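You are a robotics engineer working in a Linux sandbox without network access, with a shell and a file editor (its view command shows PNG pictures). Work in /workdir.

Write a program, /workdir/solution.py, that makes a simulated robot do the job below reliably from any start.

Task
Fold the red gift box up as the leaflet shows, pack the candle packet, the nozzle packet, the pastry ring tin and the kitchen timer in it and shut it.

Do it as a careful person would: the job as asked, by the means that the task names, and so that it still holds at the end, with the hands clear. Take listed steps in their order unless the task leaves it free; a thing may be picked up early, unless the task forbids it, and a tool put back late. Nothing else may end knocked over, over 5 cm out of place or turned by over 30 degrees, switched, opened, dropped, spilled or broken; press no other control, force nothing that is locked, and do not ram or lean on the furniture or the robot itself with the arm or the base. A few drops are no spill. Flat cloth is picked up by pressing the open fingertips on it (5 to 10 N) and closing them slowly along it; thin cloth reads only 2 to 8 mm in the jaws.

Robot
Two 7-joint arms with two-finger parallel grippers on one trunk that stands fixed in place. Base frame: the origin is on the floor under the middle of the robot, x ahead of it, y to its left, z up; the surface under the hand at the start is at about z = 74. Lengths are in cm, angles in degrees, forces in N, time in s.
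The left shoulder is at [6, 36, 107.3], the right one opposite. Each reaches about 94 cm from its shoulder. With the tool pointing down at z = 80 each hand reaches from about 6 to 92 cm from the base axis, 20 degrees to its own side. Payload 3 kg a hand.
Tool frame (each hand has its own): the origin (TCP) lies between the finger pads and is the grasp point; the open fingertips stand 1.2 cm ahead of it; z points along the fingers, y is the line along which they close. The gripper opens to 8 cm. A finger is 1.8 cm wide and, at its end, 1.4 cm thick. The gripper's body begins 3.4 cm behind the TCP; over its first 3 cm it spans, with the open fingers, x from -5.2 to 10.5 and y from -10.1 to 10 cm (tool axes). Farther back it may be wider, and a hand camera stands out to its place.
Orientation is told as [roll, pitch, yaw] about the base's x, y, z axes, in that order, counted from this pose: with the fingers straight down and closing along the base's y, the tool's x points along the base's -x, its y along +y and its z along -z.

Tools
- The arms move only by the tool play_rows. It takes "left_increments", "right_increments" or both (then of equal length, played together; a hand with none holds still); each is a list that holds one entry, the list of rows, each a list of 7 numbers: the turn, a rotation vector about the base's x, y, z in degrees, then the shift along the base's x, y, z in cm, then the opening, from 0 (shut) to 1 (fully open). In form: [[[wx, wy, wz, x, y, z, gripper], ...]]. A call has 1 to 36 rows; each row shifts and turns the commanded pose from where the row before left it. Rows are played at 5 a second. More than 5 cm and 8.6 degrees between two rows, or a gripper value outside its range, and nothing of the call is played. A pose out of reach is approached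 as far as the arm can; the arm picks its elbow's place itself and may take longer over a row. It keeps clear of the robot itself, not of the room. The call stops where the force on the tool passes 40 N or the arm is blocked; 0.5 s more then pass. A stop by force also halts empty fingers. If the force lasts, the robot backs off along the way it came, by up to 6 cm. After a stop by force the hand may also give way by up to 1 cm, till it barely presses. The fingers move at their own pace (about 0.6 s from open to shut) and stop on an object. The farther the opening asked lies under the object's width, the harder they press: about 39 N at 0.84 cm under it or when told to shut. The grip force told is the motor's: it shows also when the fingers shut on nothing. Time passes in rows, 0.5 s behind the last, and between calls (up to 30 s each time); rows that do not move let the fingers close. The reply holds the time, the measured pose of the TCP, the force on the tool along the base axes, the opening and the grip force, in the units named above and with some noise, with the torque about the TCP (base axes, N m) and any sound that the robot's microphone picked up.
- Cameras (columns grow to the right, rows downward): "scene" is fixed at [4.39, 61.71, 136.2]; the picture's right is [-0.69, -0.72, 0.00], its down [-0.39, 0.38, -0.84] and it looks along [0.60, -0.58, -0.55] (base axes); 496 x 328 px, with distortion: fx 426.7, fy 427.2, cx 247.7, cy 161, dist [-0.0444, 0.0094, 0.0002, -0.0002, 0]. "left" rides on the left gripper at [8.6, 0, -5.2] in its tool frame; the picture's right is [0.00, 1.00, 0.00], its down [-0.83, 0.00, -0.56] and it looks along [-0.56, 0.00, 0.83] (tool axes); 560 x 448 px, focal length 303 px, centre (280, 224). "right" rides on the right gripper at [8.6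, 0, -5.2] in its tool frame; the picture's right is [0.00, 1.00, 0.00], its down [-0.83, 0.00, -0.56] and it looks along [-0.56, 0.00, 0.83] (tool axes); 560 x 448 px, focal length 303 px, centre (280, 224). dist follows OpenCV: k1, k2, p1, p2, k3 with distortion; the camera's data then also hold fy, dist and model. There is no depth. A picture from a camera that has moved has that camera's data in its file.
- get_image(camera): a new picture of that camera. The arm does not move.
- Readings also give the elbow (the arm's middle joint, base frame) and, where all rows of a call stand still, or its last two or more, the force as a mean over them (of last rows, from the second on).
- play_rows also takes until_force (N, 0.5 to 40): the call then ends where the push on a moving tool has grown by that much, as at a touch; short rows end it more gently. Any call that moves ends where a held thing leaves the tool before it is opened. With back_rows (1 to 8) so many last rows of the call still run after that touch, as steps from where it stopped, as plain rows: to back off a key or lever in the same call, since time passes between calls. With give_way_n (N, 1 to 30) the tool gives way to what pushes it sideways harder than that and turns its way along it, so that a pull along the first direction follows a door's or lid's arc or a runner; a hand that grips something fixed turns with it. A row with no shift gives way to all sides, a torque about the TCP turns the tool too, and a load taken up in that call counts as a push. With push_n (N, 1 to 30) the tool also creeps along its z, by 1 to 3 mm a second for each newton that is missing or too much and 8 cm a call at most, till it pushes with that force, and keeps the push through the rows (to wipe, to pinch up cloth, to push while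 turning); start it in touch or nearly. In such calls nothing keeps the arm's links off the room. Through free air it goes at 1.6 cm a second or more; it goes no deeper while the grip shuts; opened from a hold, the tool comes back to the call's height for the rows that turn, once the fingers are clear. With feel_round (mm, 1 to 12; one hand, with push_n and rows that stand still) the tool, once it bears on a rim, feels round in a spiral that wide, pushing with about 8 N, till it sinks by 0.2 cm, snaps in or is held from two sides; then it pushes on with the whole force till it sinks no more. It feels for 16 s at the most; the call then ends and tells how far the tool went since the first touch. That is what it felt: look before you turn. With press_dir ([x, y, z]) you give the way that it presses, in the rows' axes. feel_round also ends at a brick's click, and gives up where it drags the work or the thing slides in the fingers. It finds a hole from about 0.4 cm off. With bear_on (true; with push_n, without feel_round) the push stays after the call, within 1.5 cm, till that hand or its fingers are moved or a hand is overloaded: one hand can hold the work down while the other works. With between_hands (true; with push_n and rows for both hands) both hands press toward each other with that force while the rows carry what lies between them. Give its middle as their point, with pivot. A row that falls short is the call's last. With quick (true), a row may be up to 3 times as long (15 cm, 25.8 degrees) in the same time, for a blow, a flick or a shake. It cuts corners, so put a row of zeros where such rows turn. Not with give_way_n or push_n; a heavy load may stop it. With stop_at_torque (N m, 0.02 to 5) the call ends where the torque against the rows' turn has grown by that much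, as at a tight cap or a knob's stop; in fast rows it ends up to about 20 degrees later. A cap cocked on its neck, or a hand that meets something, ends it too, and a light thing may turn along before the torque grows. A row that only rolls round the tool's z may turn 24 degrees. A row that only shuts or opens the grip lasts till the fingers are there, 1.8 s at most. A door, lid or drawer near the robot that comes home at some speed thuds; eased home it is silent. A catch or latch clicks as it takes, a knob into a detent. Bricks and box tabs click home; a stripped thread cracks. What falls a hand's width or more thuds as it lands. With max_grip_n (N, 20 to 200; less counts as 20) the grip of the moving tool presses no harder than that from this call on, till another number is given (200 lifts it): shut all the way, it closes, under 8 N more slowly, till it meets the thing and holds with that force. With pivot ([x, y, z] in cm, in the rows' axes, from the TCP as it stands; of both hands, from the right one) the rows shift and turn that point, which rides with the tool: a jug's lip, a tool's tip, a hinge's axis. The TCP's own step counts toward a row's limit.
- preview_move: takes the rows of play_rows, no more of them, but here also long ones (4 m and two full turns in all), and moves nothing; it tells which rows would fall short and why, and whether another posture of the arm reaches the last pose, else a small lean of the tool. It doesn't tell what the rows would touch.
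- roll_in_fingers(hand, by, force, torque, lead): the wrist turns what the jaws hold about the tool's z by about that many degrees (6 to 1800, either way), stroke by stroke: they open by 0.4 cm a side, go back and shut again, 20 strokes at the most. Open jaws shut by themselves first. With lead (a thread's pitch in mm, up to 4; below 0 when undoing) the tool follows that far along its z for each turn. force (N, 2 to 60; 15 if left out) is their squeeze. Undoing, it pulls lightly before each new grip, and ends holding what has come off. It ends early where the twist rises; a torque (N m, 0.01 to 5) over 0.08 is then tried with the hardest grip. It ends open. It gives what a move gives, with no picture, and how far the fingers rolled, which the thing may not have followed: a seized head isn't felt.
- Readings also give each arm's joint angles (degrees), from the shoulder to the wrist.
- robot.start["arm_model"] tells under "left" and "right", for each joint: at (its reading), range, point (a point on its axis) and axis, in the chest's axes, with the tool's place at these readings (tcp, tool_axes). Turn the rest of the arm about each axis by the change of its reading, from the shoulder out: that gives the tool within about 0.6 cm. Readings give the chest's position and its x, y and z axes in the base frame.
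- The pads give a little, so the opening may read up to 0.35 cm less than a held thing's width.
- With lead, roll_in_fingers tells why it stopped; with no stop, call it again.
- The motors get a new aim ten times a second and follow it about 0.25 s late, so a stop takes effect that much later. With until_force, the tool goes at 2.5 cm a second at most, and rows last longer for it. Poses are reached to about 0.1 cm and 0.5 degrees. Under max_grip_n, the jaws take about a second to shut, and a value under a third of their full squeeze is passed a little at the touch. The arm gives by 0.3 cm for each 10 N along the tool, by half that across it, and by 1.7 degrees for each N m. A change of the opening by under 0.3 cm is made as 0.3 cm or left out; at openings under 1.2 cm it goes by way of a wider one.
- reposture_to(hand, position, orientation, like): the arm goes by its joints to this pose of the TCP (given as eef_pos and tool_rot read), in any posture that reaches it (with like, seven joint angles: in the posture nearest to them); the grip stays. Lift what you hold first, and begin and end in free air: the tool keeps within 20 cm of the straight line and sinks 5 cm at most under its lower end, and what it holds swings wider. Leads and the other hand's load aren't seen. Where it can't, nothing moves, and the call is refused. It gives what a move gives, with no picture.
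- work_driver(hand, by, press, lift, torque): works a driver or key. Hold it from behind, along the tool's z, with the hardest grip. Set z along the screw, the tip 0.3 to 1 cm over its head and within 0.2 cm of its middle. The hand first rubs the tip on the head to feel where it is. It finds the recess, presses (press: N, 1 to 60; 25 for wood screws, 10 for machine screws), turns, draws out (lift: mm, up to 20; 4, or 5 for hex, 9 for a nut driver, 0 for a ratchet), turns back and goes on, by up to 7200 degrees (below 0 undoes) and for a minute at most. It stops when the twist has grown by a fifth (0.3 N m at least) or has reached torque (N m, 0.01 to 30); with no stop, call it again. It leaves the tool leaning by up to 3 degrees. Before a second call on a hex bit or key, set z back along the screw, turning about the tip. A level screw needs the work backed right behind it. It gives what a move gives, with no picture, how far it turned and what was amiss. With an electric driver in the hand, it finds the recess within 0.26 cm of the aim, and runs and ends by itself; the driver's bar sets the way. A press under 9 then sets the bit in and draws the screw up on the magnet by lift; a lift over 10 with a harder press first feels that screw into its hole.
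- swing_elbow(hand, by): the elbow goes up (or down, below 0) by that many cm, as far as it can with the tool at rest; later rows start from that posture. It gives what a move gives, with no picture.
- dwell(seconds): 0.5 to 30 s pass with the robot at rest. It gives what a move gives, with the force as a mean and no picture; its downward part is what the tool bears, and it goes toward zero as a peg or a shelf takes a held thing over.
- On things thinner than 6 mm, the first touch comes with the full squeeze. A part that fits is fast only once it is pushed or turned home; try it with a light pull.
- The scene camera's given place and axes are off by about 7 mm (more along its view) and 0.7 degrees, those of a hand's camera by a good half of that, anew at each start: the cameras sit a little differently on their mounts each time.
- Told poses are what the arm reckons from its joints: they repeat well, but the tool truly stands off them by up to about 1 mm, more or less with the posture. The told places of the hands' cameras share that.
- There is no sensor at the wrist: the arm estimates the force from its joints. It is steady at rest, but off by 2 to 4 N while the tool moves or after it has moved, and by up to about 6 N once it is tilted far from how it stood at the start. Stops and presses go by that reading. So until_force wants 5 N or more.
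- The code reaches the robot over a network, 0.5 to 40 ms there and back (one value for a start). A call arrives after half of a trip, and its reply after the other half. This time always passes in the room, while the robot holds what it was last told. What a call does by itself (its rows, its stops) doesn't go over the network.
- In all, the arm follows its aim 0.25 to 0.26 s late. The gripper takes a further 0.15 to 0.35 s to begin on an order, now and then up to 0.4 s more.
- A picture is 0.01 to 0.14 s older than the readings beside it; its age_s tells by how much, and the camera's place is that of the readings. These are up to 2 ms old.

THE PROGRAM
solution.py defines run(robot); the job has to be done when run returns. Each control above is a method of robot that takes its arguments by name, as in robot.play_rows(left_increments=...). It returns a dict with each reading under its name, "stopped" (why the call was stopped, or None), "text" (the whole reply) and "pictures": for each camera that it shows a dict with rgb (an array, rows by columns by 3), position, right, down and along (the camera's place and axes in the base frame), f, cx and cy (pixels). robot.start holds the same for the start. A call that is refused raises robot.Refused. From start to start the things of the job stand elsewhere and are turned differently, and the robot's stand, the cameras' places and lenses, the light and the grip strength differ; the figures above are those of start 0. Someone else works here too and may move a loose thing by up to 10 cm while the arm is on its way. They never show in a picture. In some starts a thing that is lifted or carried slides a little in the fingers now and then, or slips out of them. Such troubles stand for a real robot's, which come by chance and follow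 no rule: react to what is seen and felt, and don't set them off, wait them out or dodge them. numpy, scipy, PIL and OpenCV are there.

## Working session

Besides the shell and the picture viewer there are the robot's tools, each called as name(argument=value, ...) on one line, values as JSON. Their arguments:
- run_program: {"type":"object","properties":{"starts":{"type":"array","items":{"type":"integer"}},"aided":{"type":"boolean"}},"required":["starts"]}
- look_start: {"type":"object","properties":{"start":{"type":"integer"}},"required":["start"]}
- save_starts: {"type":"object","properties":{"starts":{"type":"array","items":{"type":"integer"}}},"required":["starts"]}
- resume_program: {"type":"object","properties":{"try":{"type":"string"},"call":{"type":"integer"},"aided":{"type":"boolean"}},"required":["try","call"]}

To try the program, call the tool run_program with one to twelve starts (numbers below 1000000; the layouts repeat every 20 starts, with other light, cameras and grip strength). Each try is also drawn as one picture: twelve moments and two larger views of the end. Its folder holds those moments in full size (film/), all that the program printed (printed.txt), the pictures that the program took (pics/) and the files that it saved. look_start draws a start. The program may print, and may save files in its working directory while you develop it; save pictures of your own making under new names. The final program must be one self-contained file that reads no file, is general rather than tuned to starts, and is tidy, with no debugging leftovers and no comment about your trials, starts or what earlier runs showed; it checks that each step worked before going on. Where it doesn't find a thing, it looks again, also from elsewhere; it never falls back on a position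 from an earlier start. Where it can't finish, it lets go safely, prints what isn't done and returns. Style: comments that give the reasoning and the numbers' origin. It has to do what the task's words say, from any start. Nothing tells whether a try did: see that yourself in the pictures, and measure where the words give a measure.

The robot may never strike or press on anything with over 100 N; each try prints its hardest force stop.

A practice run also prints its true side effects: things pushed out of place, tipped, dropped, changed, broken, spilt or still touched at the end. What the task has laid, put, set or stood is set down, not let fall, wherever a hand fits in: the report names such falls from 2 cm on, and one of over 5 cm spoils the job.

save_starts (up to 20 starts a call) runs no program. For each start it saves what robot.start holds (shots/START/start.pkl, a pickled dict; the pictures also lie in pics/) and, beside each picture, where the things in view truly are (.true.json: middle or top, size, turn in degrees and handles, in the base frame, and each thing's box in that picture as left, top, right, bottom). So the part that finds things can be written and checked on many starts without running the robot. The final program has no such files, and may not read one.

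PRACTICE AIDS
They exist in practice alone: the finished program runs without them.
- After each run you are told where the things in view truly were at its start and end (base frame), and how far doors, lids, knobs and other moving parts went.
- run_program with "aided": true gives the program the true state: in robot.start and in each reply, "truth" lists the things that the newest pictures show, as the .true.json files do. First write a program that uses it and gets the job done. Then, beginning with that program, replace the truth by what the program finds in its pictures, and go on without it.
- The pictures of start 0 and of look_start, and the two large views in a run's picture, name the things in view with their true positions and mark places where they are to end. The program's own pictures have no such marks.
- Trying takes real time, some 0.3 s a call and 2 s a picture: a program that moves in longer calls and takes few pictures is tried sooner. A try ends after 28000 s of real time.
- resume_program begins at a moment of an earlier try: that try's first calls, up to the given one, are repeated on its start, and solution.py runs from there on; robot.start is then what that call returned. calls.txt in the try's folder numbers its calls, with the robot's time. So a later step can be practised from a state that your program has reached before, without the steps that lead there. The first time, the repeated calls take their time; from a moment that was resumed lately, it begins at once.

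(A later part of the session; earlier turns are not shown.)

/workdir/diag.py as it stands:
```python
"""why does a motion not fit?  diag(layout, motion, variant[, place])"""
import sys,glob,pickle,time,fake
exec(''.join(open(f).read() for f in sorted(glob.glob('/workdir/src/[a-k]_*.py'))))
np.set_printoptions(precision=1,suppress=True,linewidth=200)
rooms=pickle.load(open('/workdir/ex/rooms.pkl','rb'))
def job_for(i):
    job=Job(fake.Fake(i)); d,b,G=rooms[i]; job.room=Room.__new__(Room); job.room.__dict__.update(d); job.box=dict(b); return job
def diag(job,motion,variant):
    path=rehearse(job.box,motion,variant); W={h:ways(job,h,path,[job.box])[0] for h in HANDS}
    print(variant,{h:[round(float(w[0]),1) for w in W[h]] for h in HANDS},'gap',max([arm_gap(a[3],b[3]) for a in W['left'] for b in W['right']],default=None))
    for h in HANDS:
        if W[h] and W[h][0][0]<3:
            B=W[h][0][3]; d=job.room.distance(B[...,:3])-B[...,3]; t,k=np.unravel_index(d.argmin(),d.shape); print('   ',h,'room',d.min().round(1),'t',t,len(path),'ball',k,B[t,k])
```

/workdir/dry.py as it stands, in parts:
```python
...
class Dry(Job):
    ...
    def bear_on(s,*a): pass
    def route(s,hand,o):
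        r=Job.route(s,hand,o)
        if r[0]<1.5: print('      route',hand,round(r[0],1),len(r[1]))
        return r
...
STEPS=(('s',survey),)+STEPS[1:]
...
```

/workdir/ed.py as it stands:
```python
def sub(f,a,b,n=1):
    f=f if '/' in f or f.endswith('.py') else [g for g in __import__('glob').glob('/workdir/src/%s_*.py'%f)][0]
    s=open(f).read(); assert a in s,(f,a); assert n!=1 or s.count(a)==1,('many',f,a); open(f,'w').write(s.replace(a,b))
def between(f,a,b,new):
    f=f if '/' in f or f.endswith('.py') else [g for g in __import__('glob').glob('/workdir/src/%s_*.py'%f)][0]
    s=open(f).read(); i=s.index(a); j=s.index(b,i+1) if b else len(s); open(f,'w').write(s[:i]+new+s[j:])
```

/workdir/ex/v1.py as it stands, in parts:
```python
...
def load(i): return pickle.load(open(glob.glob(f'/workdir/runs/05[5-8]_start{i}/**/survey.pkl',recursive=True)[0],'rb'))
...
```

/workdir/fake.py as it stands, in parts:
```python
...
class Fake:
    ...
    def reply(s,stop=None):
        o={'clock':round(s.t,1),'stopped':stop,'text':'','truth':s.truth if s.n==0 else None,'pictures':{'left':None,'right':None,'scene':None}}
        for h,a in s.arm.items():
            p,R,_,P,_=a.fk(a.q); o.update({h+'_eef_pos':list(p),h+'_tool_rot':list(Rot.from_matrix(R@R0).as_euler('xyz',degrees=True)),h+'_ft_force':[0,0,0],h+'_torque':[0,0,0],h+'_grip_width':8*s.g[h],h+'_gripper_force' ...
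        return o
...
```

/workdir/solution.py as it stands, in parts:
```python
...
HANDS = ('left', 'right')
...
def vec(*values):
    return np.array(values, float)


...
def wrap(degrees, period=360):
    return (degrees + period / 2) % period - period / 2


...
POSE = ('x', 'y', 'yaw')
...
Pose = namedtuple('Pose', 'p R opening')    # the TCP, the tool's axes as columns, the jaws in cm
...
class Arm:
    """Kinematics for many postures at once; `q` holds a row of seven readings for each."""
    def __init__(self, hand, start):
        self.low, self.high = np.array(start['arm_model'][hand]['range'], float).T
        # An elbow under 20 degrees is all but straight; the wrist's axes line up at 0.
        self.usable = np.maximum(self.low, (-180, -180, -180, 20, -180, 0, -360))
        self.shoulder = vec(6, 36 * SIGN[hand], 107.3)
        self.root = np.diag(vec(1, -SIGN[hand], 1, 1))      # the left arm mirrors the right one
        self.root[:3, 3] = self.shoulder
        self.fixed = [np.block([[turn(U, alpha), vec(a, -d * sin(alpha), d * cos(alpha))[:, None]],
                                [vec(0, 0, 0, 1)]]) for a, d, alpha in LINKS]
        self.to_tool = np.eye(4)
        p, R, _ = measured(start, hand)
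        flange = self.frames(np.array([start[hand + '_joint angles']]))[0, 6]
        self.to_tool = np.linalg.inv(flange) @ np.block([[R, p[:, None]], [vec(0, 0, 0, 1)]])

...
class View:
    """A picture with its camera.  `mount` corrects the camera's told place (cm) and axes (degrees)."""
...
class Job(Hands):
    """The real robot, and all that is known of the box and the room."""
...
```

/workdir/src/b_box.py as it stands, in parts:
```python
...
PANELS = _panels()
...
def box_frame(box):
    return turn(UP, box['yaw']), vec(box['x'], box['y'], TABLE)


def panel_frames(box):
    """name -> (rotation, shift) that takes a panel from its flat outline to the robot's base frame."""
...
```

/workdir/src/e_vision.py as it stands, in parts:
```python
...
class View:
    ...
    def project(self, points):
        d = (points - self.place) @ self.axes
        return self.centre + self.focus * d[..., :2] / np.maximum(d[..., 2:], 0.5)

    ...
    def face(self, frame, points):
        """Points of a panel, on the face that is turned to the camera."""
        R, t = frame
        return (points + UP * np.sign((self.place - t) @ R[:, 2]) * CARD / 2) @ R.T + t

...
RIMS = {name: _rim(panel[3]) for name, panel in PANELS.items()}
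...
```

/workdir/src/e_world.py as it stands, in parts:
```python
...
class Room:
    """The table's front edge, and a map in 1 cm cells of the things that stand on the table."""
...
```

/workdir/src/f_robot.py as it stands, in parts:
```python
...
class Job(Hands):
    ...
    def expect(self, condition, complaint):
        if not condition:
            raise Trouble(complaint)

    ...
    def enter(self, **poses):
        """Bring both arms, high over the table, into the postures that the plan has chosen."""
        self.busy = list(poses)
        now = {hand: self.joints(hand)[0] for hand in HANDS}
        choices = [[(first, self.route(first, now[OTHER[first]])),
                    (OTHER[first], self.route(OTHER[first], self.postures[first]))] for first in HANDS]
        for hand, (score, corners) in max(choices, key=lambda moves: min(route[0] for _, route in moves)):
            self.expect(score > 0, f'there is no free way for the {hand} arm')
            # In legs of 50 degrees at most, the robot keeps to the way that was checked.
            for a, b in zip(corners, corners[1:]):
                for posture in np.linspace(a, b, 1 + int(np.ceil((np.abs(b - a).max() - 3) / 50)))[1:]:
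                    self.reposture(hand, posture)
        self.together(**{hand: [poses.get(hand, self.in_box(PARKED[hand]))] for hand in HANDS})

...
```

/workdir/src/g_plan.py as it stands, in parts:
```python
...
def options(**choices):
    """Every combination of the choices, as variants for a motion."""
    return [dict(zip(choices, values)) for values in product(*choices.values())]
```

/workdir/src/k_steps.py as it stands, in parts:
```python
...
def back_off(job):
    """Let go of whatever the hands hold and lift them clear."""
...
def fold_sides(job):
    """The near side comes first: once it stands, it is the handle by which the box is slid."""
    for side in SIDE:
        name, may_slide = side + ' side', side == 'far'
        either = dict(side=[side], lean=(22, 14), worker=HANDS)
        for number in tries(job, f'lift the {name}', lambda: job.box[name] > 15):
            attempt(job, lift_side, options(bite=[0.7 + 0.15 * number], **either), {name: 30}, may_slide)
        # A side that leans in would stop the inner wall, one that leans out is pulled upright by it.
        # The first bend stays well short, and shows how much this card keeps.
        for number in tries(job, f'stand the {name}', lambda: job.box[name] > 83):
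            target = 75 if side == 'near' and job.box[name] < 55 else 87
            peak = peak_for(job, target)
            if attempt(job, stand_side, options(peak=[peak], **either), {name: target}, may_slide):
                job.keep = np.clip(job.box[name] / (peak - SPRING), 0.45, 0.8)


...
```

```bash
cd /workdir && python - <<'E'
from ed import *
sub('c',"# An elbow under 20 degrees is all but straight; the wrist's axes line up at 0.","# The arm is stretched out at an elbow reading of 27; the wrist's axes line up at 0.")
sub('c',"(-180, -180, -180, 20, -180, 0, -360)","(-180, -180, -180, 33, -180, 0, -360)")
sub('f',"""        for hand, (score, corners) in max(choices, key=lambda moves: min(route[0] for _, route in moves)):
            self.expect(score > 0, f'there is no free way for the {hand} arm')
""","""        for hand, (gap, corners) in max(choices, key=lambda moves: min(route[0] for _, route in moves)):
            self.expect(gap > 0, f'there is no free way for the {hand} arm')
""")
between('dry.py','    def route(','_best=','''    def expect(s,c,t):
        if 'free way' in t and sys._getframe(1).f_locals['gap']<1.5: print('      route',t[-10:],round(sys._getframe(1).f_locals['gap'],1),sys._getframe(3).f_code.co_name)
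        Job.expect(s,c,t)
''')
E
cat > src/z_dev.py <<'E'


# ===== development only =====
import pickle, time, sys, os
np.set_printoptions(precision=2, suppress=True, linewidth=220)
NAMES = {'front': 'front wall', 'top': 'wall top', 'inner': 'inner wall', 'back': 'back wall', 'lid': 'lid', 'flap': 'lid flap',
         'near side': 'right side', 'far side': 'left side', 'near front ear': 'right front ear', 'far front ear': 'left front ear',
         'near back ear': 'right back ear', 'far back ear': 'left back ear', 'near wing': 'right lid wing', 'far wing': 'left lid wing'}
SHORT = {k: ''.join(w[0] for w in k.split()).upper() if ' ' in k else k[:2] for k in NAMES}
class Spy:
    def __init__(s, robot, n=0):
        s.r, s.n, s.T, s.start, s.Refused, s.pics, s.clock = robot, n, {}, robot.start, robot.Refused, [], 0; s.note(robot.start)
    def note(s, o):
        t = o.get('truth')
        if t:
            for x in (t.get('things', t) if isinstance(t, dict) else t): s.T[x['name'].replace('red gift box ', '')] = dict(x, n=s.n)
    def __getattr__(s, name):
        def call(**kw):
            o = getattr(s.r, name)(**kw); s.n += 1; s.note(o); s.clock = o.get('clock', s.clock)
            extra = [l for l in o['text'].split('\n') if l and not l.startswith(('left_', 'right_', 'clock', 'chest', 'left joints', 'right joints')) and 'as much as' not in l and 'stops so far' not in l]
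            if name == 'reposture_to':
                d = np.abs(np.array(o[kw['hand'] + '_joint angles']) - kw['like']).max()
                if d > 5: print('   #%d posture off by %.0f' % (s.n, d), np.round(kw['like']), o[kw['hand'] + '_joint angles'])
            elif name != 'get_image' and extra and not ('until_force' in kw and len(extra) == 1 and 'grown' in extra[0]) and not 'push_n' in kw: print('   #%d' % s.n, ' | '.join(extra)[:160])
            return o
        return call
    def true_box(s):
        b = s.T.get('red gift box')
        if not b: return None
        return dict({k: s.T[v]['now'] for k, v in NAMES.items() if v in s.T}, x=b['centre'][0], y=b['centre'][1], yaw=wrap(b['yaw'] - 180))
LOG = []
_View = View.__init__
def _vinit(s, picture, mount, robot_balls=()):
    s.args = (picture, mount, robot_balls); _View(s, picture, mount, robot_balls)
View.__init__ = _vinit
_fit_box = fit_box
def fit_box(views, box, expected):
    t0 = time.process_time(); new, q = _fit_box(views, box, expected); T = SPY.true_box()
    LOG.append(dict(n=SPY.n, views=[v.args for v in views], box=dict(box), expected=dict(expected), truth=T, fit=dict(new), q=q))
    who = sys._getframe(2).f_code.co_name
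    s = '  #%d %s q%.2f' % (SPY.n, who, q)
    if T:
        s += ' err %s' % vec(*[new[k] - T[k] for k in POSE])
        s += ' ' + ' '.join('%s=%.1f/%.1f' % (SHORT[k], new[k], T[k]) for k in NAMES if k in T and (k in expected or abs(new[k] - T[k]) > 3))
    else:
        s += ' %s ' % vec(*[new[k] for k in POSE]) + ' '.join('%s=%.1f' % (SHORT[k], new[k]) for k in expected)
    print(s); return new, q
def save(job, tag):
    d = {k: v for k, v in job.__dict__.items() if k not in ('robot', 'reply', 'room', 'arms', 'aims', 'goods')}
    d['arms'] = {h: a.__dict__ for h, a in job.arms.items()}; d['aims'] = {h: tuple(p) for h, p in job.aims.items()}; d['goods'] = {k: tuple(v) for k, v in job.goods.items()}
    pickle.dump((d, {k: v for k, v in job.reply.items() if k != 'pictures'}, SPY.T, tag), open('state%d.pkl' % SPY.n, 'wb'))
    if job.room and not os.path.exists('room.pkl'): pickle.dump({k: (v.astype(np.float16) if isinstance(v, np.ndarray) else v) for k, v in job.room.__dict__.items()}, open('room.pkl', 'wb'))
_attempt, _perform = attempt, perform
def attempt(job, motion, *a, **k):
    save(job, STEP[0]); return _attempt(job, motion, *a, **k)
_best = best_plan
def best_plan(job, motion, variants, places):
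    p = _best(job, motion, variants, places)
    if motion is not watch and (len(places) > 1 or sys._getframe(1).f_code.co_name == 'perform'):
        print('#%d t%.0f %s' % (SPY.n, SPY.clock, motion.__name__), 'PLACE' if len(places) > 1 else '', 'score %.1f' % p.score, p.place and vec(*[p.place[k] for k in POSE]).round(1),
              p.variant and ' '.join('%s=%s' % (k, {a: round(float(b)) for a, b in v.items()} if k == 'peaks' else round(float(v), 2) if isinstance(v, float) else v) for k, v in p.variant.items() if k not in ('place', 'seen')))
    return p
STEP = [0]
RESUME, STOP = None, 99
def run(robot):
    global SPY
    import glob
    if RESUME:
        folder, n = RESUME; SPY = Spy(robot, n); find = lambda f: glob.glob('/workdir/runs/%s/**/%s' % (folder, f), recursive=True)[0]
        d, reply, SPY.T, first = pickle.load(open(find('state%d.pkl' % n), 'rb')); job = Job.__new__(Job); job.__dict__.update(d); job.robot, job.reply = SPY, reply
        for h in HANDS: a = Arm.__new__(Arm); a.__dict__.update(d['arms'][h]); job.arms[h] = a; job.aims[h] = Pose(*d['aims'][h])
        job.goods = {k: Sighting(*v) for k, v in d['goods'].items()}
        job.room = Room.__new__(Room); job.room.__dict__.update({k: (v.astype(float) if isinstance(v, np.ndarray) else v) for k, v in pickle.load(open(find('room.pkl'), 'rb')).items()})
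    else:
        SPY = Spy(robot); job = Job(SPY); first = 0
    try:
        for STEP[0] in range(first, min(STOP, len(STEPS))):
            save(job, STEP[0]); print('== #%d' % SPY.n, STEPS[STEP[0]][0]); STEPS[STEP[0]][1](job)
        save(job, STEP[0] + 1); print('== #%d END' % SPY.n, 'keep %.2f' % job.keep, 'clicks', job.clicks)
    except Trouble as trouble:
        back_off(job); print('FAILED', trouble)
    finally:
        for e in LOG: e['views'] = [(dict(p, rgb=cv2.imencode('.png', p['rgb'])[1]), m, b) for p, m, b in e['views']]
        pickle.dump(LOG, open('looks.pkl', 'wb'))
E
cat > dev.sh <<'E'
# dev.sh 'RESUME=("060_start9",12); STOP=3'
cat src/[a-k]_*.py src/z_dev.py > solution.py; echo "$1" >> solution.py; python -c "import ast;ast.parse(open('solution.py').read())"
E
sh dev.sh 'STOP=2'; grep -o '"name": "[^"]*"' shots/9/pics/000_right.true.json | tr '\n' ' '; (timeout 280 python dry.py 0 3 6 > /tmp/d1.txt 2>&1 & timeout 280 python dry.py 8 11 17 > /tmp/d2.txt 2>&1; wait); cat /tmp/d1.txt /tmp/d2.txt | grep -v "score 4\|n=1 score 0.0" | cut -c1-150
```

```text
"name": "red gift box" "name": "candle packet" "name": "red gift box inside" "name": "nozzle packet" "name": "pastry ring tin" "name": "kitchen timer" "name": "white goods tray" "name": "red gift box right side" "name": "red gift box back wall" "name": "red gift box left side" "name": "red gift box front wall" "name": "red gift box right back ear" "name": "red gift box wall top" "name": "red gift box right front ear" "name": "red gift box left back ear" "name": "red gift box left front ear" == layout 0 [ 69.3 -14.2  -0.2] edge 45.0
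calls 368 time 816
cpu 39
== layout 3 [ 58.8 -26.4 -28. ] edge 40.0
  stand_side   n=1 score 2.5 [ 58.8 -26.4 -28. ] {'side': 'near', 'lean': 14, 'worker': 'right'} 0.2s
  stand_side   n=1 score 2.6 [ 58.8 -26.4 -28. ] {'side': 'near', 'lean': 14, 'worker': 'right'} 0.2s
  lift_front   n=1 score 1.9 [ 55. -26.   0.] {'lean': 20, 'camera': -1} 0.1s
  shut_lid     n=1 score 2.8 [ 55. -18. -15.] {} 0.1s
calls 409 time 895
cpu 27
== layout 6 [ 57.9 -25.5 -24.2] edge 45.0
calls 384 time 847
cpu 17
== layout 8 [ 50.4 -20.3  28.4] edge 30.0
      route e left arm 1.1 perform
  stand_side   n=1 score 1.6 [ 50.4 -20.3  28.4] {'side': 'near', 'lean': 22, 'worker': 'left'} 0.2s
      route e left arm 0.7 perform
calls 352 time 781
cpu 38
== layout 11 [ 55.  -35.5  10.5] edge 35.0
calls 404 time 895
cpu 23
== layout 17 [ 52.1 -30.1 -14.4] edge 40.0
      route  right arm 0.8 twist_tab
calls 394 time 862
cpu 15
```

run_program(starts=[9], aided=true)

```text
start 9: the program ran to its end; ended at 207 s after 137 calls; force stops 0; side effects: none; picture: runs/059_start9/film.png
truly, at the start (base frame, cm): red gift box middle [51.3, -20.3, 74.1], turned 175.0 degrees; candle packet middle [52.9, 28.6, 75.4], turned -85.0 degrees; red gift box inside top [51.3, -20.5, 74.3], turned 175.0 degrees; nozzle packet middle [46.8, 14.3, 75.4], turned -80.0 degrees; pastry ring tin middle [45.2, 27.7, 75.4], turned -173.0 degrees; kitchen timer middle [54.5, 15.2, 75.4], turned -173.0 degrees; white goods tray middle [50.0, 21.2, 74.6], turned -173.0 degrees; red gift box right side middle [41.2, -19.4, 74.1], turned to -0.0 degrees (shut 90.0, open 0.0); red gift box back wall middle [50.4, -30.9, 74.1], turned to -0.0 degrees (shut 90.0, open 0.0); red gift box left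 side middle [61.4, -21.2, 74.1], turned to -0.0 degrees (shut 90.0, open 0.0); red gift box front wall middle [52.2, -9.7, 74.1], turned to -0.0 degrees (shut 90.0, open 0.0); red gift box right back ear middle [40.3, -30.0, 74.1], turned to 0.0 degrees (shut 90.0, open 0.0); red gift box wall top middle [52.5, -6.9, 74.1], turned to -0.0 degrees (shut 90.0, open 0.0); red gift box right front ear middle [42.2, -8.7, 74.1], turned to -0.0 degrees (shut 90.0, open 0.0); red gift box left back ear middle [60.5, -31.7, 74.1], turned to 0.0 degrees (shut 90.0, open 0.0); red gift box left front ear middle [62.3, -10.5, 74.1], turned to -0.0 degrees (shut 90.0, open 0.0)
truly, at the end (base frame, cm): red gift box middle [51.7, -20.5, 74.2], turned 173.0 degrees; candle packet middle [52.9, 28.6, 75.4], turned -85.0 degrees; red gift box inside top [51.7, -20.7, 74.3], turned 173.0 degrees; nozzle packet middle [46.8, 14.3, 75.4], turned -80.0 degrees; pastry ring tin middle [45.2, 27.7, 75.4], turned -173.0 degrees; kitchen timer middle [54.5, 15.2, 75.4], turned -173.0 degrees; red gift box left front ear middle [61.2, -10.9, 76.6], turned to -6.2 degrees (shut 90.0, open 0.0); red gift box right front ear middle [44.9, -8.9, 76.6], turned to -5.7 degrees (shut 90.0, open 0.0); red gift box wall top middle [53.3, -7.2, 74.2], turned to -0.0 degrees (shut 90.0, open 0.0); red gift box inner wall middle [53.7, -4.5, 74.1], turned to 0.0 degrees (shut 90.0, open 0.0); red gift box front wall middle [53.0, -10.0, 74.2], turned to 0.0 degrees (shut 90.0, open 0.0); red gift box lid flap middle [48.1, -50.7, 74.2], turned to 0.0 degrees (shut 90.0, open 0.0); red gift box lid middle [49.3, -41.1, 74.1], turned to 0.0 degrees (shut 90.0, open 0.0); red gift box left lid wing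 middle [58.3, -42.5, 74.2], turned to 0.1 degrees (shut 90.0, open 0.0); red gift box right lid wing middle [40.2, -40.3, 74.2], turned to 0.1 degrees (shut 90.0, open 0.0); red gift box left side middle [59.6, -21.5, 76.6], turned to 84.0 degrees (shut 90.0, open 0.0)
truly, parts that move: red gift box right side turns from 90 (shut) to 0 (open) degrees: -0 at the start, -0 to 144.8 on the way, 85 at the end; red gift box back wall turns from 90 (shut) to 0 (open) degrees: -0 at the start, -0 to -0 on the way, 0 at the end; red gift box left side turns from 90 (shut) to 0 (open) degrees: -0 at the start, -0 to 145.2 on the way, 84 at the end; red gift box front wall turns from 90 (shut) to 0 (open) degrees: -0 at the start, -0 to -0 on the way, 0 at the end; red gift box right back ear turns from 90 (shut) to 0 (open) degrees: 0 at the start, -19.1 to 0 on the way, -6.1 at the end; red gift box wall top turns from 90 (shut) to 0 (open) degrees: -0 at the start, -0 to -0 on the way, -0 at the end; red gift box right front ear turns from 90 (shut) to 0 (open) degrees: -0 at the start, -5.7 to -0 on the way, -5.7 at the end; red gift box left back ear turns from 90 (shut) to 0 (open) degrees: 0 at the start, -20.2 to 0 on the way, -6.4 at the end
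== #0 find the things
== #11 fold up the sides
#11 t11 lift_side  score 4.0 [ 51.3 -20.4  -4.9] bite=0.7 side=near lean=22 worker=left
  #18 confirm q0.99 err [ 0.09 -0.07  0.16] 
  #41 inspect q1.00 err [ 0.03 -0.06  0.47] NS=27.7/25.9
#41 t58 stand_side  score 4.0 [ 51.5 -20.5  -5.5] peak=131.0 side=near lean=22 worker=left
  #47 confirm q1.00 err [ 0.11 -0.03  0.47] 
  #63 inspect q1.00 err [ 0.05 -0.07  0.25] NS=75.2/75.3
#63 t91 stand_side  score 4.0 [ 51.6 -20.5  -5.7] peak=150.65 side=near lean=22 worker=left
  #69 confirm q1.00 err [ 0.1  -0.01  0.25] 
  #85 inspect q0.94 err [-0.02 -0.05 -0.07] NS=84.6/85.1 NFE=-0.6/-5.7 NBE=0.0/-6.1
#85 t123 lift_side  score 4.0 [ 51.8 -20.5  -6.1] bite=0.7 side=far lean=22 worker=right
  #91 confirm q0.90 err [ 0.05  0.03 -0.04] NFE=-0.7/-5.7 NBE=-0.0/-6.1
  #114 inspect q0.95 err [-0.01 -0.04  0.28] FS=27.7/28.0 NFE=-1.0/-5.7 NBE=-0.2/-6.1
#114 t170 stand_side  score 3.5 [ 51.8 -20.5  -6.7] peak=154.82 side=far lean=14 worker=right
  #120 confirm q0.91 err [ 0.04 -0.11  0.15] NFE=-1.1/-5.7 NBE=-0.2/-6.1
  #137 inspect q0.88 err [ 0.06 -0.15  0.18] FS=83.5/84.0 NFE=-1.3/-5.7 FFE=0.2/-6.2 NBE=-0.4/-6.1 FBE=0.3/-6.4
== #137 END keep 0.56 clicks 0
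```

```bash
cd /workdir && ls runs/059_start9 runs/059_start9/* | head -40 && python - <<'E'
from ed import *
sub('k',"""            if attempt(job, stand_side, options(peak=[peak], **either), {name: target}, may_slide):""","""            # The table turns the ears out a little while the side lies bent over.
            expected = {name: target, side + ' front ear': -4, side + ' back ear': -4}
            if attempt(job, stand_side, options(peak=[peak], **either), expected, may_slide):""")
E
sh dev.sh 'RESUME=("059_start9",137); STOP=6'; tail -3 runs/059_start9/calls.txt
```

```text
runs/059_start9/calls.txt
runs/059_start9/film.png
runs/059_start9/looks.pkl
runs/059_start9/printed.txt
runs/059_start9/room.pkl
runs/059_start9/solution.py
runs/059_start9/state0.pkl
runs/059_start9/state11.pkl
runs/059_start9/state114.pkl
runs/059_start9/state137.pkl
runs/059_start9/state41.pkl
runs/059_start9/state63.pkl
runs/059_start9/state85.pkl

runs/059_start9:
calls.txt
film
film.png
looks.pkl
pics
printed.txt
room.pkl
solution.py
state0.pkl
state11.pkl
state114.pkl
state137.pkl
state41.pkl
state63.pkl
state85.pkl

runs/059_start9/film:
00_0s.png
01_16s.png
02_26s.png
03_44s.png
04_60s.png
05_81s.png
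06_93s.png
07_114s.png
135 206.6 s play_rows
136 206.6 s get_image
137 206.6 s get_image
```

resume_program(try="059_start9", call=137, aided=true)

```text
start 9: the program ran to its end; ended at 889 s after 440 calls; force stops 0; side effects: none; picture: runs/060_start9/film.png
truly, at the start (base frame, cm): red gift box middle [51.3, -20.3, 74.1], turned 175.0 degrees; candle packet middle [52.9, 28.6, 75.4], turned -85.0 degrees; red gift box inside top [51.3, -20.5, 74.3], turned 175.0 degrees; nozzle packet middle [46.8, 14.3, 75.4], turned -80.0 degrees; pastry ring tin middle [45.2, 27.7, 75.4], turned -173.0 degrees; kitchen timer middle [54.5, 15.2, 75.4], turned -173.0 degrees; white goods tray middle [50.0, 21.2, 74.6], turned -173.0 degrees; red gift box right side middle [41.2, -19.4, 74.1], turned to -0.0 degrees (shut 90.0, open 0.0); red gift box back wall middle [50.4, -30.9, 74.1], turned to -0.0 degrees (shut 90.0, open 0.0); red gift box left side middle [61.4, -21.2, 74.1], turned to -0.0 degrees (shut 90.0, open 0.0); red gift box front wall middle [52.2, -9.7, 74.1], turned to -0.0 degrees (shut 90.0, open 0.0); red gift box right back ear middle [40.3, -30.0, 74.1], turned to 0.0 degrees (shut 90.0, open 0.0); red gift box wall top middle [52.5, -6.9, 74.1], turned to -0.0 degrees (shut 90.0, open 0.0); red gift box right front ear middle [42.2, -8.7, 74.1], turned to -0.0 degrees (shut 90.0, open 0.0); red gift box left back ear middle [60.5, -31.7, 74.1], turned to 0.0 degrees (shut 90.0, open 0.0); red gift box left front ear middle [62.3, -10.5, 74.1], turned to -0.0 degrees (shut 90.0, open 0.0)
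truly, at the end (base frame, cm): red gift box middle [53.3, -19.3, 74.1], turned 175.0 degrees; candle packet middle [52.9, 28.6, 75.4], turned -85.0 degrees; red gift box inside top [53.3, -19.5, 74.3], turned 175.0 degrees; nozzle packet middle [46.8, 14.3, 75.4], turned -80.0 degrees; pastry ring tin middle [45.2, 27.7, 75.4], turned -173.0 degrees; kitchen timer middle [54.5, 15.2, 75.4], turned -173.0 degrees; red gift box lid flap middle [51.1, -43.6, 88.4], turned to 50.7 degrees (shut 90.0, open 0.0); red gift box lid middle [51.7, -37.4, 81.8], turned to -0.5 degrees (shut 90.0, open 0.0); red gift box left lid wing middle [60.0, -37.5, 83.1], turned to 51.6 degrees (shut 90.0, open 0.0); red gift box right lid wing middle [43.4, -36.0, 83.1], turned to 52.0 degrees (shut 90.0, open 0.0); red gift box wall top middle [54.0, -11.5, 79.1], turned to 85.4 degrees (shut 90.0, open 0.0); red gift box front wall middle [54.0, -11.2, 76.6], turned to 89.4 degrees (shut 90.0, open 0.0); red gift box inner wall middle [53.9, -11.9, 76.7], turned to 93.8 degrees (shut 90.0, open 0.0); red gift box left front ear middle [58.7, -11.9, 76.7], turned to 89.6 degrees (shut 90.0, open 0.0); red gift box right front ear middle [49.2, -11.1, 76.7], turned to 89.6 degrees (shut 90.0, open 0.0); red gift box left side middle [60.9, -20.0, 76.6], turned to 89.0 degrees (shut 90.0, open 0.0)
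truly, parts that move: red gift box right side turns from 90 (shut) to 0 (open) degrees: -0 at the start, -0 to 144.8 on the way, 89 at the end; red gift box back wall turns from 90 (shut) to 0 (open) degrees: -0 at the start, -2.6 to 89.8 on the way, 37.6 at the end; red gift box left side turns from 90 (shut) to 0 (open) degrees: -0 at the start, -0 to 145.2 on the way, 89 at the end; red gift box front wall turns from 90 (shut) to 0 (open) degrees: -0 at the start, -0 to 93 on the way, 89.4 at the end; red gift box right back ear turns from 90 (shut) to 0 (open) degrees: 0 at the start, -19.1 to 155 on the way, 88.5 at the end; red gift box wall top turns from 90 (shut) to 0 (open) degrees: -0 at the start, -0.1 to 98.1 on the way, 85.4 at the end; red gift box right front ear turns from 90 (shut) to 0 (open) degrees: -0 at the start, -5.7 to 147.1 on the way, 89.6 at the end; red gift box left back ear turns from 90 (shut) to 0 (open) degrees: 0 at the start, -20.2 to 150.7 on the way, 86.5 at the end
.6 FFE=83.2/89.6 NBE=104.2/88.5 FBE=82.9/86.5
twist_tab broken off: the box does not look as expected
   #479 posture off by 6 [-54.   1.  28. 129.  31.  71. -82.] [-48.5, 0.7, 22.2, 128.7, 30.7, 70.9, -82.1]
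  #483 inspect q0.96 err [ 0.02 -0.15 -0.16] to=30.5/85.5 in=100.3/93.6 ba=39.7/36.4 li=-4.0/-2.3 fl=-2.6/-1.4 NFE=83.5/89.6 FFE=83.3/89.6 NBE=104.2/88.5 FBE=83.0/86.5
#483 t748 twist_tab PLACE score 2.9 [ 55. -18. -15.] name=flap lean=0 camera=-1 holder_camera=-1
#483 t748 twist_tab  score 2.9 [ 53.4 -19.7  -4.2] name=flap lean=0 camera=-1 holder_camera=-1
  #491 confirm q0.55 err [ 0.22  0.2  -0.56] to=30.6/85.5 in=100.3/93.6 ba=39.7/36.4 NFE=83.4/89.6 FFE=83.2/89.6 NBE=104.2/88.5 FBE=82.9/86.5
twist_tab broken off: the box does not look as expected
  #505 inspect q0.95 err [ 0.01 -0.18 -0.13] to=30.5/85.5 in=100.3/93.6 ba=40.1/36.4 li=-4.2/-2.3 fl=-2.5/-1.4 NFE=83.5/89.6 FFE=83.3/89.6 NBE=104.2/88.5 FBE=83.0/86.5
#505 t782 twist_tab PLACE score 2.8 [ 52. -18.   0.] name=flap lean=0 camera=-1 holder_camera=-1
#505 t782 twist_tab  score 2.8 [ 53.4 -19.7  -4.1] name=flap lean=0 camera=-1 holder_camera=-1
   #508 posture off by 5 [-71.   4.  44. 126.  27.  71. -80.] [-66.3, 3.8, 39.0, 126.3, 27.7, 70.8, -80.7]
  #513 confirm q0.55 err [ 0.28  0.14 -0.69] to=30.7/85.5 in=100.3/93.6 ba=40.0/36.4 NFE=83.4/89.6 FFE=83.1/89.6 NBE=104.2/88.5 FBE=83.0/86.5
twist_tab broken off: the box does not look as expected
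  #527 inspect q0.95 err [ 0.01 -0.16 -0.13] to=30.6/85.5 in=100.3/93.6 ba=39.8/36.4 li=-4.0/-2.3 fl=-2.8/-1.4 NFE=83.4/89.6 FFE=83.2/89.6 NBE=104.2/88.5 FBE=83.0/86.5
#527 t818 twist_tab  score 4.0 [ 53.4 -19.7  -4.1] name=flap lean=0 camera=-1 holder_camera=-1
  #535 confirm q0.52 err [ 0.35  0.15 -0.89] to=30.7/85.5 in=100.3/93.6 ba=39.7/36.4 NFE=83.4/89.6 FFE=83.0/89.6 NBE=104.2/88.5 FBE=83.0/86.5
twist_tab broken off: the box does not look as expected
  #548 inspect q0.95 err [ 0.03 -0.14 -0.18] to=30.6/85.5 in=100.3/93.6 ba=39.6/36.4 li=-3.7/-2.3 fl=-2.8/-1.4 NFE=83.5/89.6 FFE=83.2/89.6 NBE=104.2/88.5 FBE=83.0/86.5
#548 t842 twist_tab  score 4.0 [ 53.4 -19.6  -4.2] name=flap lean=0 camera=-1 holder_camera=-1
  #556 confirm q0.62 err [ 0.37  0.17 -0.97] to=30.8/85.5 in=100.4/93.6 ba=39.7/36.4 NFE=83.5/89.6 FFE=83.1/89.6 NBE=104.2/88.5 FBE=83.0/86.5
  #577 inspect q0.96 err [-0.01 -0.21 -0.08] to=30.8/85.4 in=100.4/93.8 ba=41.1/37.6 li=-5.4/-0.5 fl=22.7/50.7 NFE=83.4/89.6 FFE=83.1/89.6 NBE=104.2/88.5 FBE=83.0/86.5
FAILED could not turn in the flap
```

```bash
cd /workdir && cut -c1-190 runs/060_start9/printed.txt | head -42
```

```text
== #137 fold in the ears
#137 t0 fold_ears  score 3.5 [ 51.8 -20.7  -6.8] worker=right peaks={'far': 152, 'near': 152} lean=14 tilt=0
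  #143 confirm q0.85 err [ 0.08 -0.06  0.18] NFE=-1.7/-5.7 FFE=0.2/-6.2 NBE=-0.7/-6.1 FBE=0.2/-6.4
  #161 inspect q0.73 err [ 0.01 -0.13  0.28] NS=83.3/75.0 NFE=-1.7/-5.7 FFE=-0.1/-4.0 NBE=104.2/89.6 FBE=32.2/87.3
#161 t253 fold_ears  score 3.3 [ 53.3 -19.7  -3.7] worker=right peaks={'far': 152} lean=14 tilt=0
  #167 confirm q0.66 err [ 0.05 -0.04  0.3 ] NS=82.8/75.0 NFE=-1.7/-5.7 FFE=-0.1/-4.0 NBE=104.2/89.6 FBE=32.2/87.3
  #181 inspect q0.74 err [ 0.   -0.13  0.35] NS=81.1/75.0 NFE=-1.8/-5.7 FFE=-0.3/-4.0 NBE=104.2/89.6 FBE=82.9/87.4
#181 t285 fold_ears  score 4.0 [ 53.3 -19.7  -3.6] worker=left peaks={'far': 152, 'near': 152} lean=22 tilt=0
  #187 confirm q0.70 err [ 0.04 -0.06  0.44] NS=78.7/75.0 NFE=-2.2/-5.7 FFE=-0.9/-4.0 NBE=104.2/89.6 FBE=82.9/87.4
  #205 inspect q0.99 err [ 0.01 -0.08  0.19] FS=78.5/84.0 NFE=104.6/86.1 FFE=103.4/84.4 NBE=104.2/89.6 FBE=82.9/87.4
== #205 fold and lock the front wall
#205 t332 lift_front  score 4.0 [ 53.4 -19.8  -3.8] bite=0.55 lean=20 camera=-1
  #212 confirm q0.78 err [ 0.06  0.16 -0.14] NFE=104.6/86.1 FFE=103.3/84.4 NBE=104.2/89.6 FBE=83.0/87.4
  #236 inspect q0.99 err [ 0.1  -0.04  0.  ] fr=4.3/-0.0 to=3.1/2.6 in=-7.3/2.1 NFE=104.6/86.1 FFE=103.3/84.4 NBE=104.2/89.6 FBE=83.0/87.4
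#236 t385 lift_front  score 4.0 [ 53.5 -19.7  -4. ] bite=0.7 lean=20 camera=-1
  #243 confirm q0.79 err [ 0.11  0.15 -0.1 ] fr=4.0/-0.0 in=-7.5/2.1 NFE=104.6/86.1 FFE=103.3/84.4 NBE=104.2/89.6 FBE=83.0/87.4
  #267 inspect q0.97 err [ 0.13 -0.03 -0.12] fr=25.8/24.7 to=20.1/6.6 in=-12.4/5.4 NFE=104.6/86.1 FFE=103.3/84.4 NBE=104.2/89.6 FBE=83.0/87.4
#267 t438 close_front  score 4.0 [ 53.5 -19.7  -4.1] lean=20 camera=-1
  #274 confirm q0.92 err [0.16 0.12 0.21] to=20.0/6.6 in=-12.5/5.4 NFE=104.6/86.1 FFE=103.3/84.4 NBE=104.1/89.6 FBE=82.9/87.4
   #290 heard: click, click
  #300 inspect q0.96 err [-0.   -0.19  0.27] fr=91.4/89.4 to=30.1/86.0 in=100.1/93.2 NS=88.8/89.0 FS=88.4/89.0 NFE=84.0/89.6 FFE=83.8/89.6 NBE=104.2/89.0 FBE=83.0/86.9
== #300 fold up the back wall
#300 t489 roll_tray  score 4.0 [ 53.5 -20.   -3.7] lean=20 camera=-1 hand=right
  #307 confirm q0.93 err [-0.01  0.1   0.31] to=30.1/86.0 in=100.1/93.2 NFE=84.0/89.6 FFE=83.9/89.6 NBE=104.1/89.0 FBE=83.0/86.9
  #324 inspect q0.96 err [-0.03 -0.22  0.36] to=30.1/85.8 in=100.1/93.4 ba=37.6/36.4 li=-2.2/-0.9 NFE=84.0/89.6 FFE=83.9/89.6 NBE=104.2/88.5 FBE=83.0/86.6
== #324 fold the wings and the flap
#324 t535 twist_tab  score 4.0 [ 53.5 -19.9  -3.6] name=near wing lean=64 camera=1 holder_camera=-1
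  #332 confirm q0.58 err [0.24 0.19 0.12] to=30.2/85.8 in=100.1/93.4 NFE=84.0/89.6 FFE=83.9/89.6 NBE=104.2/88.5 FBE=83.0/86.6
twist_tab broken off: the box does not look as expected
  #345 inspect q0.95 err [-0.03 -0.21  0.34] to=30.2/85.8 in=100.1/93.4 ba=37.0/36.4 li=-1.6/-0.9 NFE=84.0/89.6 FFE=83.8/89.6 NBE=104.2/88.5 FBE=83.0/86.6 NW=0.8/0.4
#345 t561 twist_tab  score 4.0 [ 53.5 -19.9  -3.7] name=near wing lean=64 camera=1 holder_camera=-1
  #352 confirm q0.48 err [0.21 0.2  0.13] to=30.3/85.8 in=100.1/93.4 NFE=84.0/89.6 FFE=83.8/89.6 NBE=104.2/88.5 FBE=83.0/86.6
twist_tab broken off: the box does not look as expected
  #365 inspect q0.95 err [-0.02 -0.24  0.36] to=30.2/85.8 in=100.1/93.4 ba=37.6/36.4 li=-2.1/-0.9 NFE=83.9/89.6 FFE=83.7/89.6 NBE=104.2/88.5 FBE=83.0/86.6 NW=0.6/0.4
#365 t585 twist_tab  score 4.0 [ 53.5 -19.9  -3.6] name=near wing lean=64 camera=1 holder_camera=-1
  #372 confirm q0.56 err [0.21 0.2  0.1 ] to=30.3/85.8 in=100.2/93.4 NFE=83.9/89.6 FFE=83.8/89.6 NBE=104.2/88.5 FBE=83.0/86.6
twist_tab broken off: the box does not look as expected
  #385 inspect q0.94 err [-0.02 -0.23  0.37] to=30.3/85.8 in=100.2/93.4 ba=37.4/36.4 li=-2.0/-0.9 NFE=83.8/89.6 FFE=83.6/89.6 NBE=104.2/88.5 FBE=83.0/86.6 NW=0.5/0.4
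#385 t608 twist_tab  score 4.0 [ 53.5 -19.9  -3.6] name=near wing lean=64 camera=1 holder_camera=-1
  #392 confirm q0.47 err [0.24 0.19 0.05] to=30.4/85.8 in=100.2/93.4 NFE=83.8/89.6 FFE=83.7/89.6 NBE=104.2/88.5 FBE=83.0/86.6
twist_tab broken off: the box does not look as expected
  #404 inspect q0.95 err [ 0.01 -0.23  0.34] to=30.3/85.8 in=100.2/93.4 ba=37.6/36.4 li=-2.2/-0.9 NFE=83.7/89.6 FFE=83.6/89.6 NBE=104.2/88.5 FBE=83.0/86.6 NW=0.5/0.4
```

```bash
cd /workdir && cat > off.py <<'E'
"""offline work on the pictures that a dev run saved"""
import sys,glob,pickle,time
exec(''.join(open(f).read() for f in sorted(glob.glob('/workdir/src/[a-k]_*.py'))))
np.set_printoptions(precision=2,suppress=True,linewidth=200)
def looks(run): return pickle.load(open(glob.glob('/workdir/runs/%s*/looks.pkl'%run)[0],'rb'))
def views_of(e): return [View(dict(p,rgb=cv2.imdecode(p['rgb'],1)),m,b) for p,m,b in e['views']]
def draw(v,box,col=(0,255,0),gain=1.3):
    im=np.clip(v.rgb*gain,0,255).astype(np.uint8)[:,:,::-1].copy(); im[v.hidden]=im[v.hidden]*.7+[60,0,0]
    if box:
        F=panel_frames(box)
        for n,p in PANELS.items(): cv2.polylines(im,[np.round(v.project(v.face(F[n],p[3]))*8).astype(np.int32)],True,col,1,cv2.LINE_AA,3)
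    return im
def truth_of(e): return dict(e['fit'],**e['truth'])
def sheet(ims,cols,scale=1,f='/workdir/v/a.png'):
    ims=[cv2.resize(i,None,fx=scale,fy=scale,interpolation=cv2.INTER_AREA) for i in ims]
    while len(ims)%cols: ims.append(ims[0]*0)
    cv2.imwrite(f,np.vstack([np.hstack(ims[i:i+cols]) for i in range(0,len(ims),cols)]))
E
python - <<'E'
exec(open('/workdir/off.py').read())
L={e['n']:e for e in looks('060')}
sheet([draw(v,None) for n in (161,300,577) for v in views_of(L[n])]+[draw(v,truth_of(L[332])) for v in views_of(L[332])],4,.85)
E
```

```text
(no output)
```

View /workdir/v/a.png

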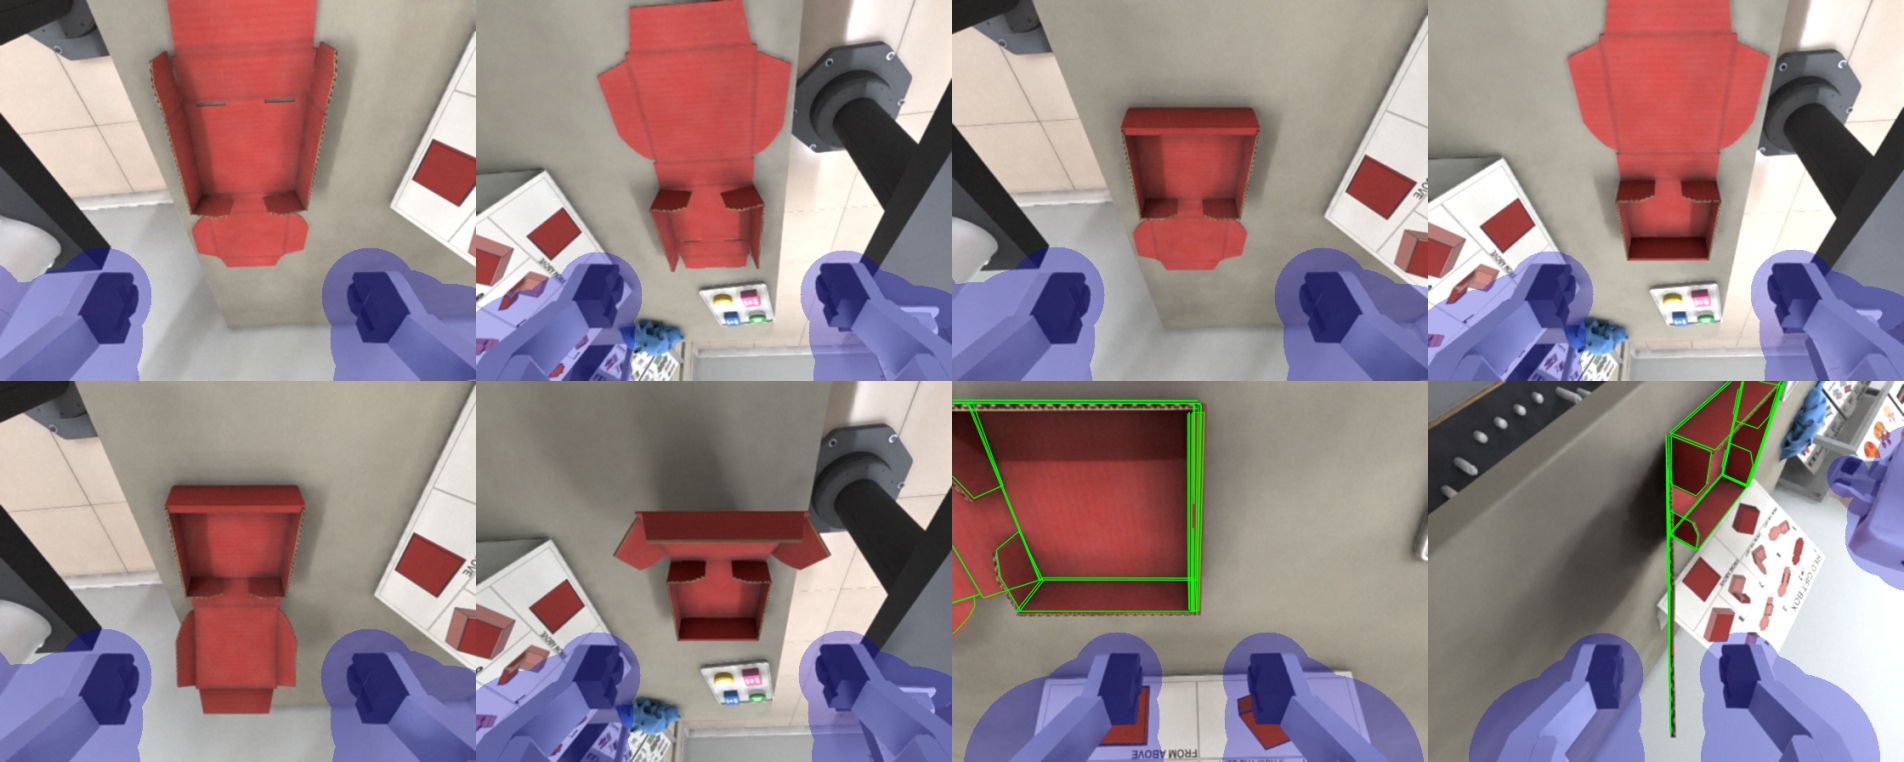

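```bash
cd /workdir && python - <<'E'
exec(open('/workdir/off.py').read())
L={e['n']:e for e in looks('060')}
def zoom(v,box,c,w=110,k=4):
    im=np.clip(v.rgb*1.5,0,255).astype(np.uint8)[:,:,::-1]; x0,y0=int(c[0]-w/2),int(c[1]-w/2); x0=max(0,min(560-w,x0)); y0=max(0,min(448-w,y0))
    im=cv2.resize(im[y0:y0+w,x0:x0+w],None,fx=k,fy=k,interpolation=cv2.INTER_CUBIC)
    F=panel_frames(box)
    for n,(p,t) in RIMS.items():
        for q in (v.project(v.face(F[n],p))-(x0,y0)+.5)*k-.5:
            if np.abs(q).max()<2000: cv2.circle(im,(int(round(q[0])),int(round(q[1]))),1,(0,255,0),-1)
    return im
ims=[]
for n,i,P in ((332,0,(-7,8,5)),(332,0,(7,8,5)),(332,0,(5,-8,4)),(300,0,(7,8,5)),(300,1,(5,-8,3)),(577,1,(8,-25,13)),(577,0,(5,-25,12)),(212,0,(5,17,0))):
    e=L[n]; b=truth_of(e); R,t=box_frame(b); v=views_of(e)[i]; ims.append(zoom(v,b,v.project(R@P+t)))
sheet(ims,4)
E
```

```text
(no output)
```

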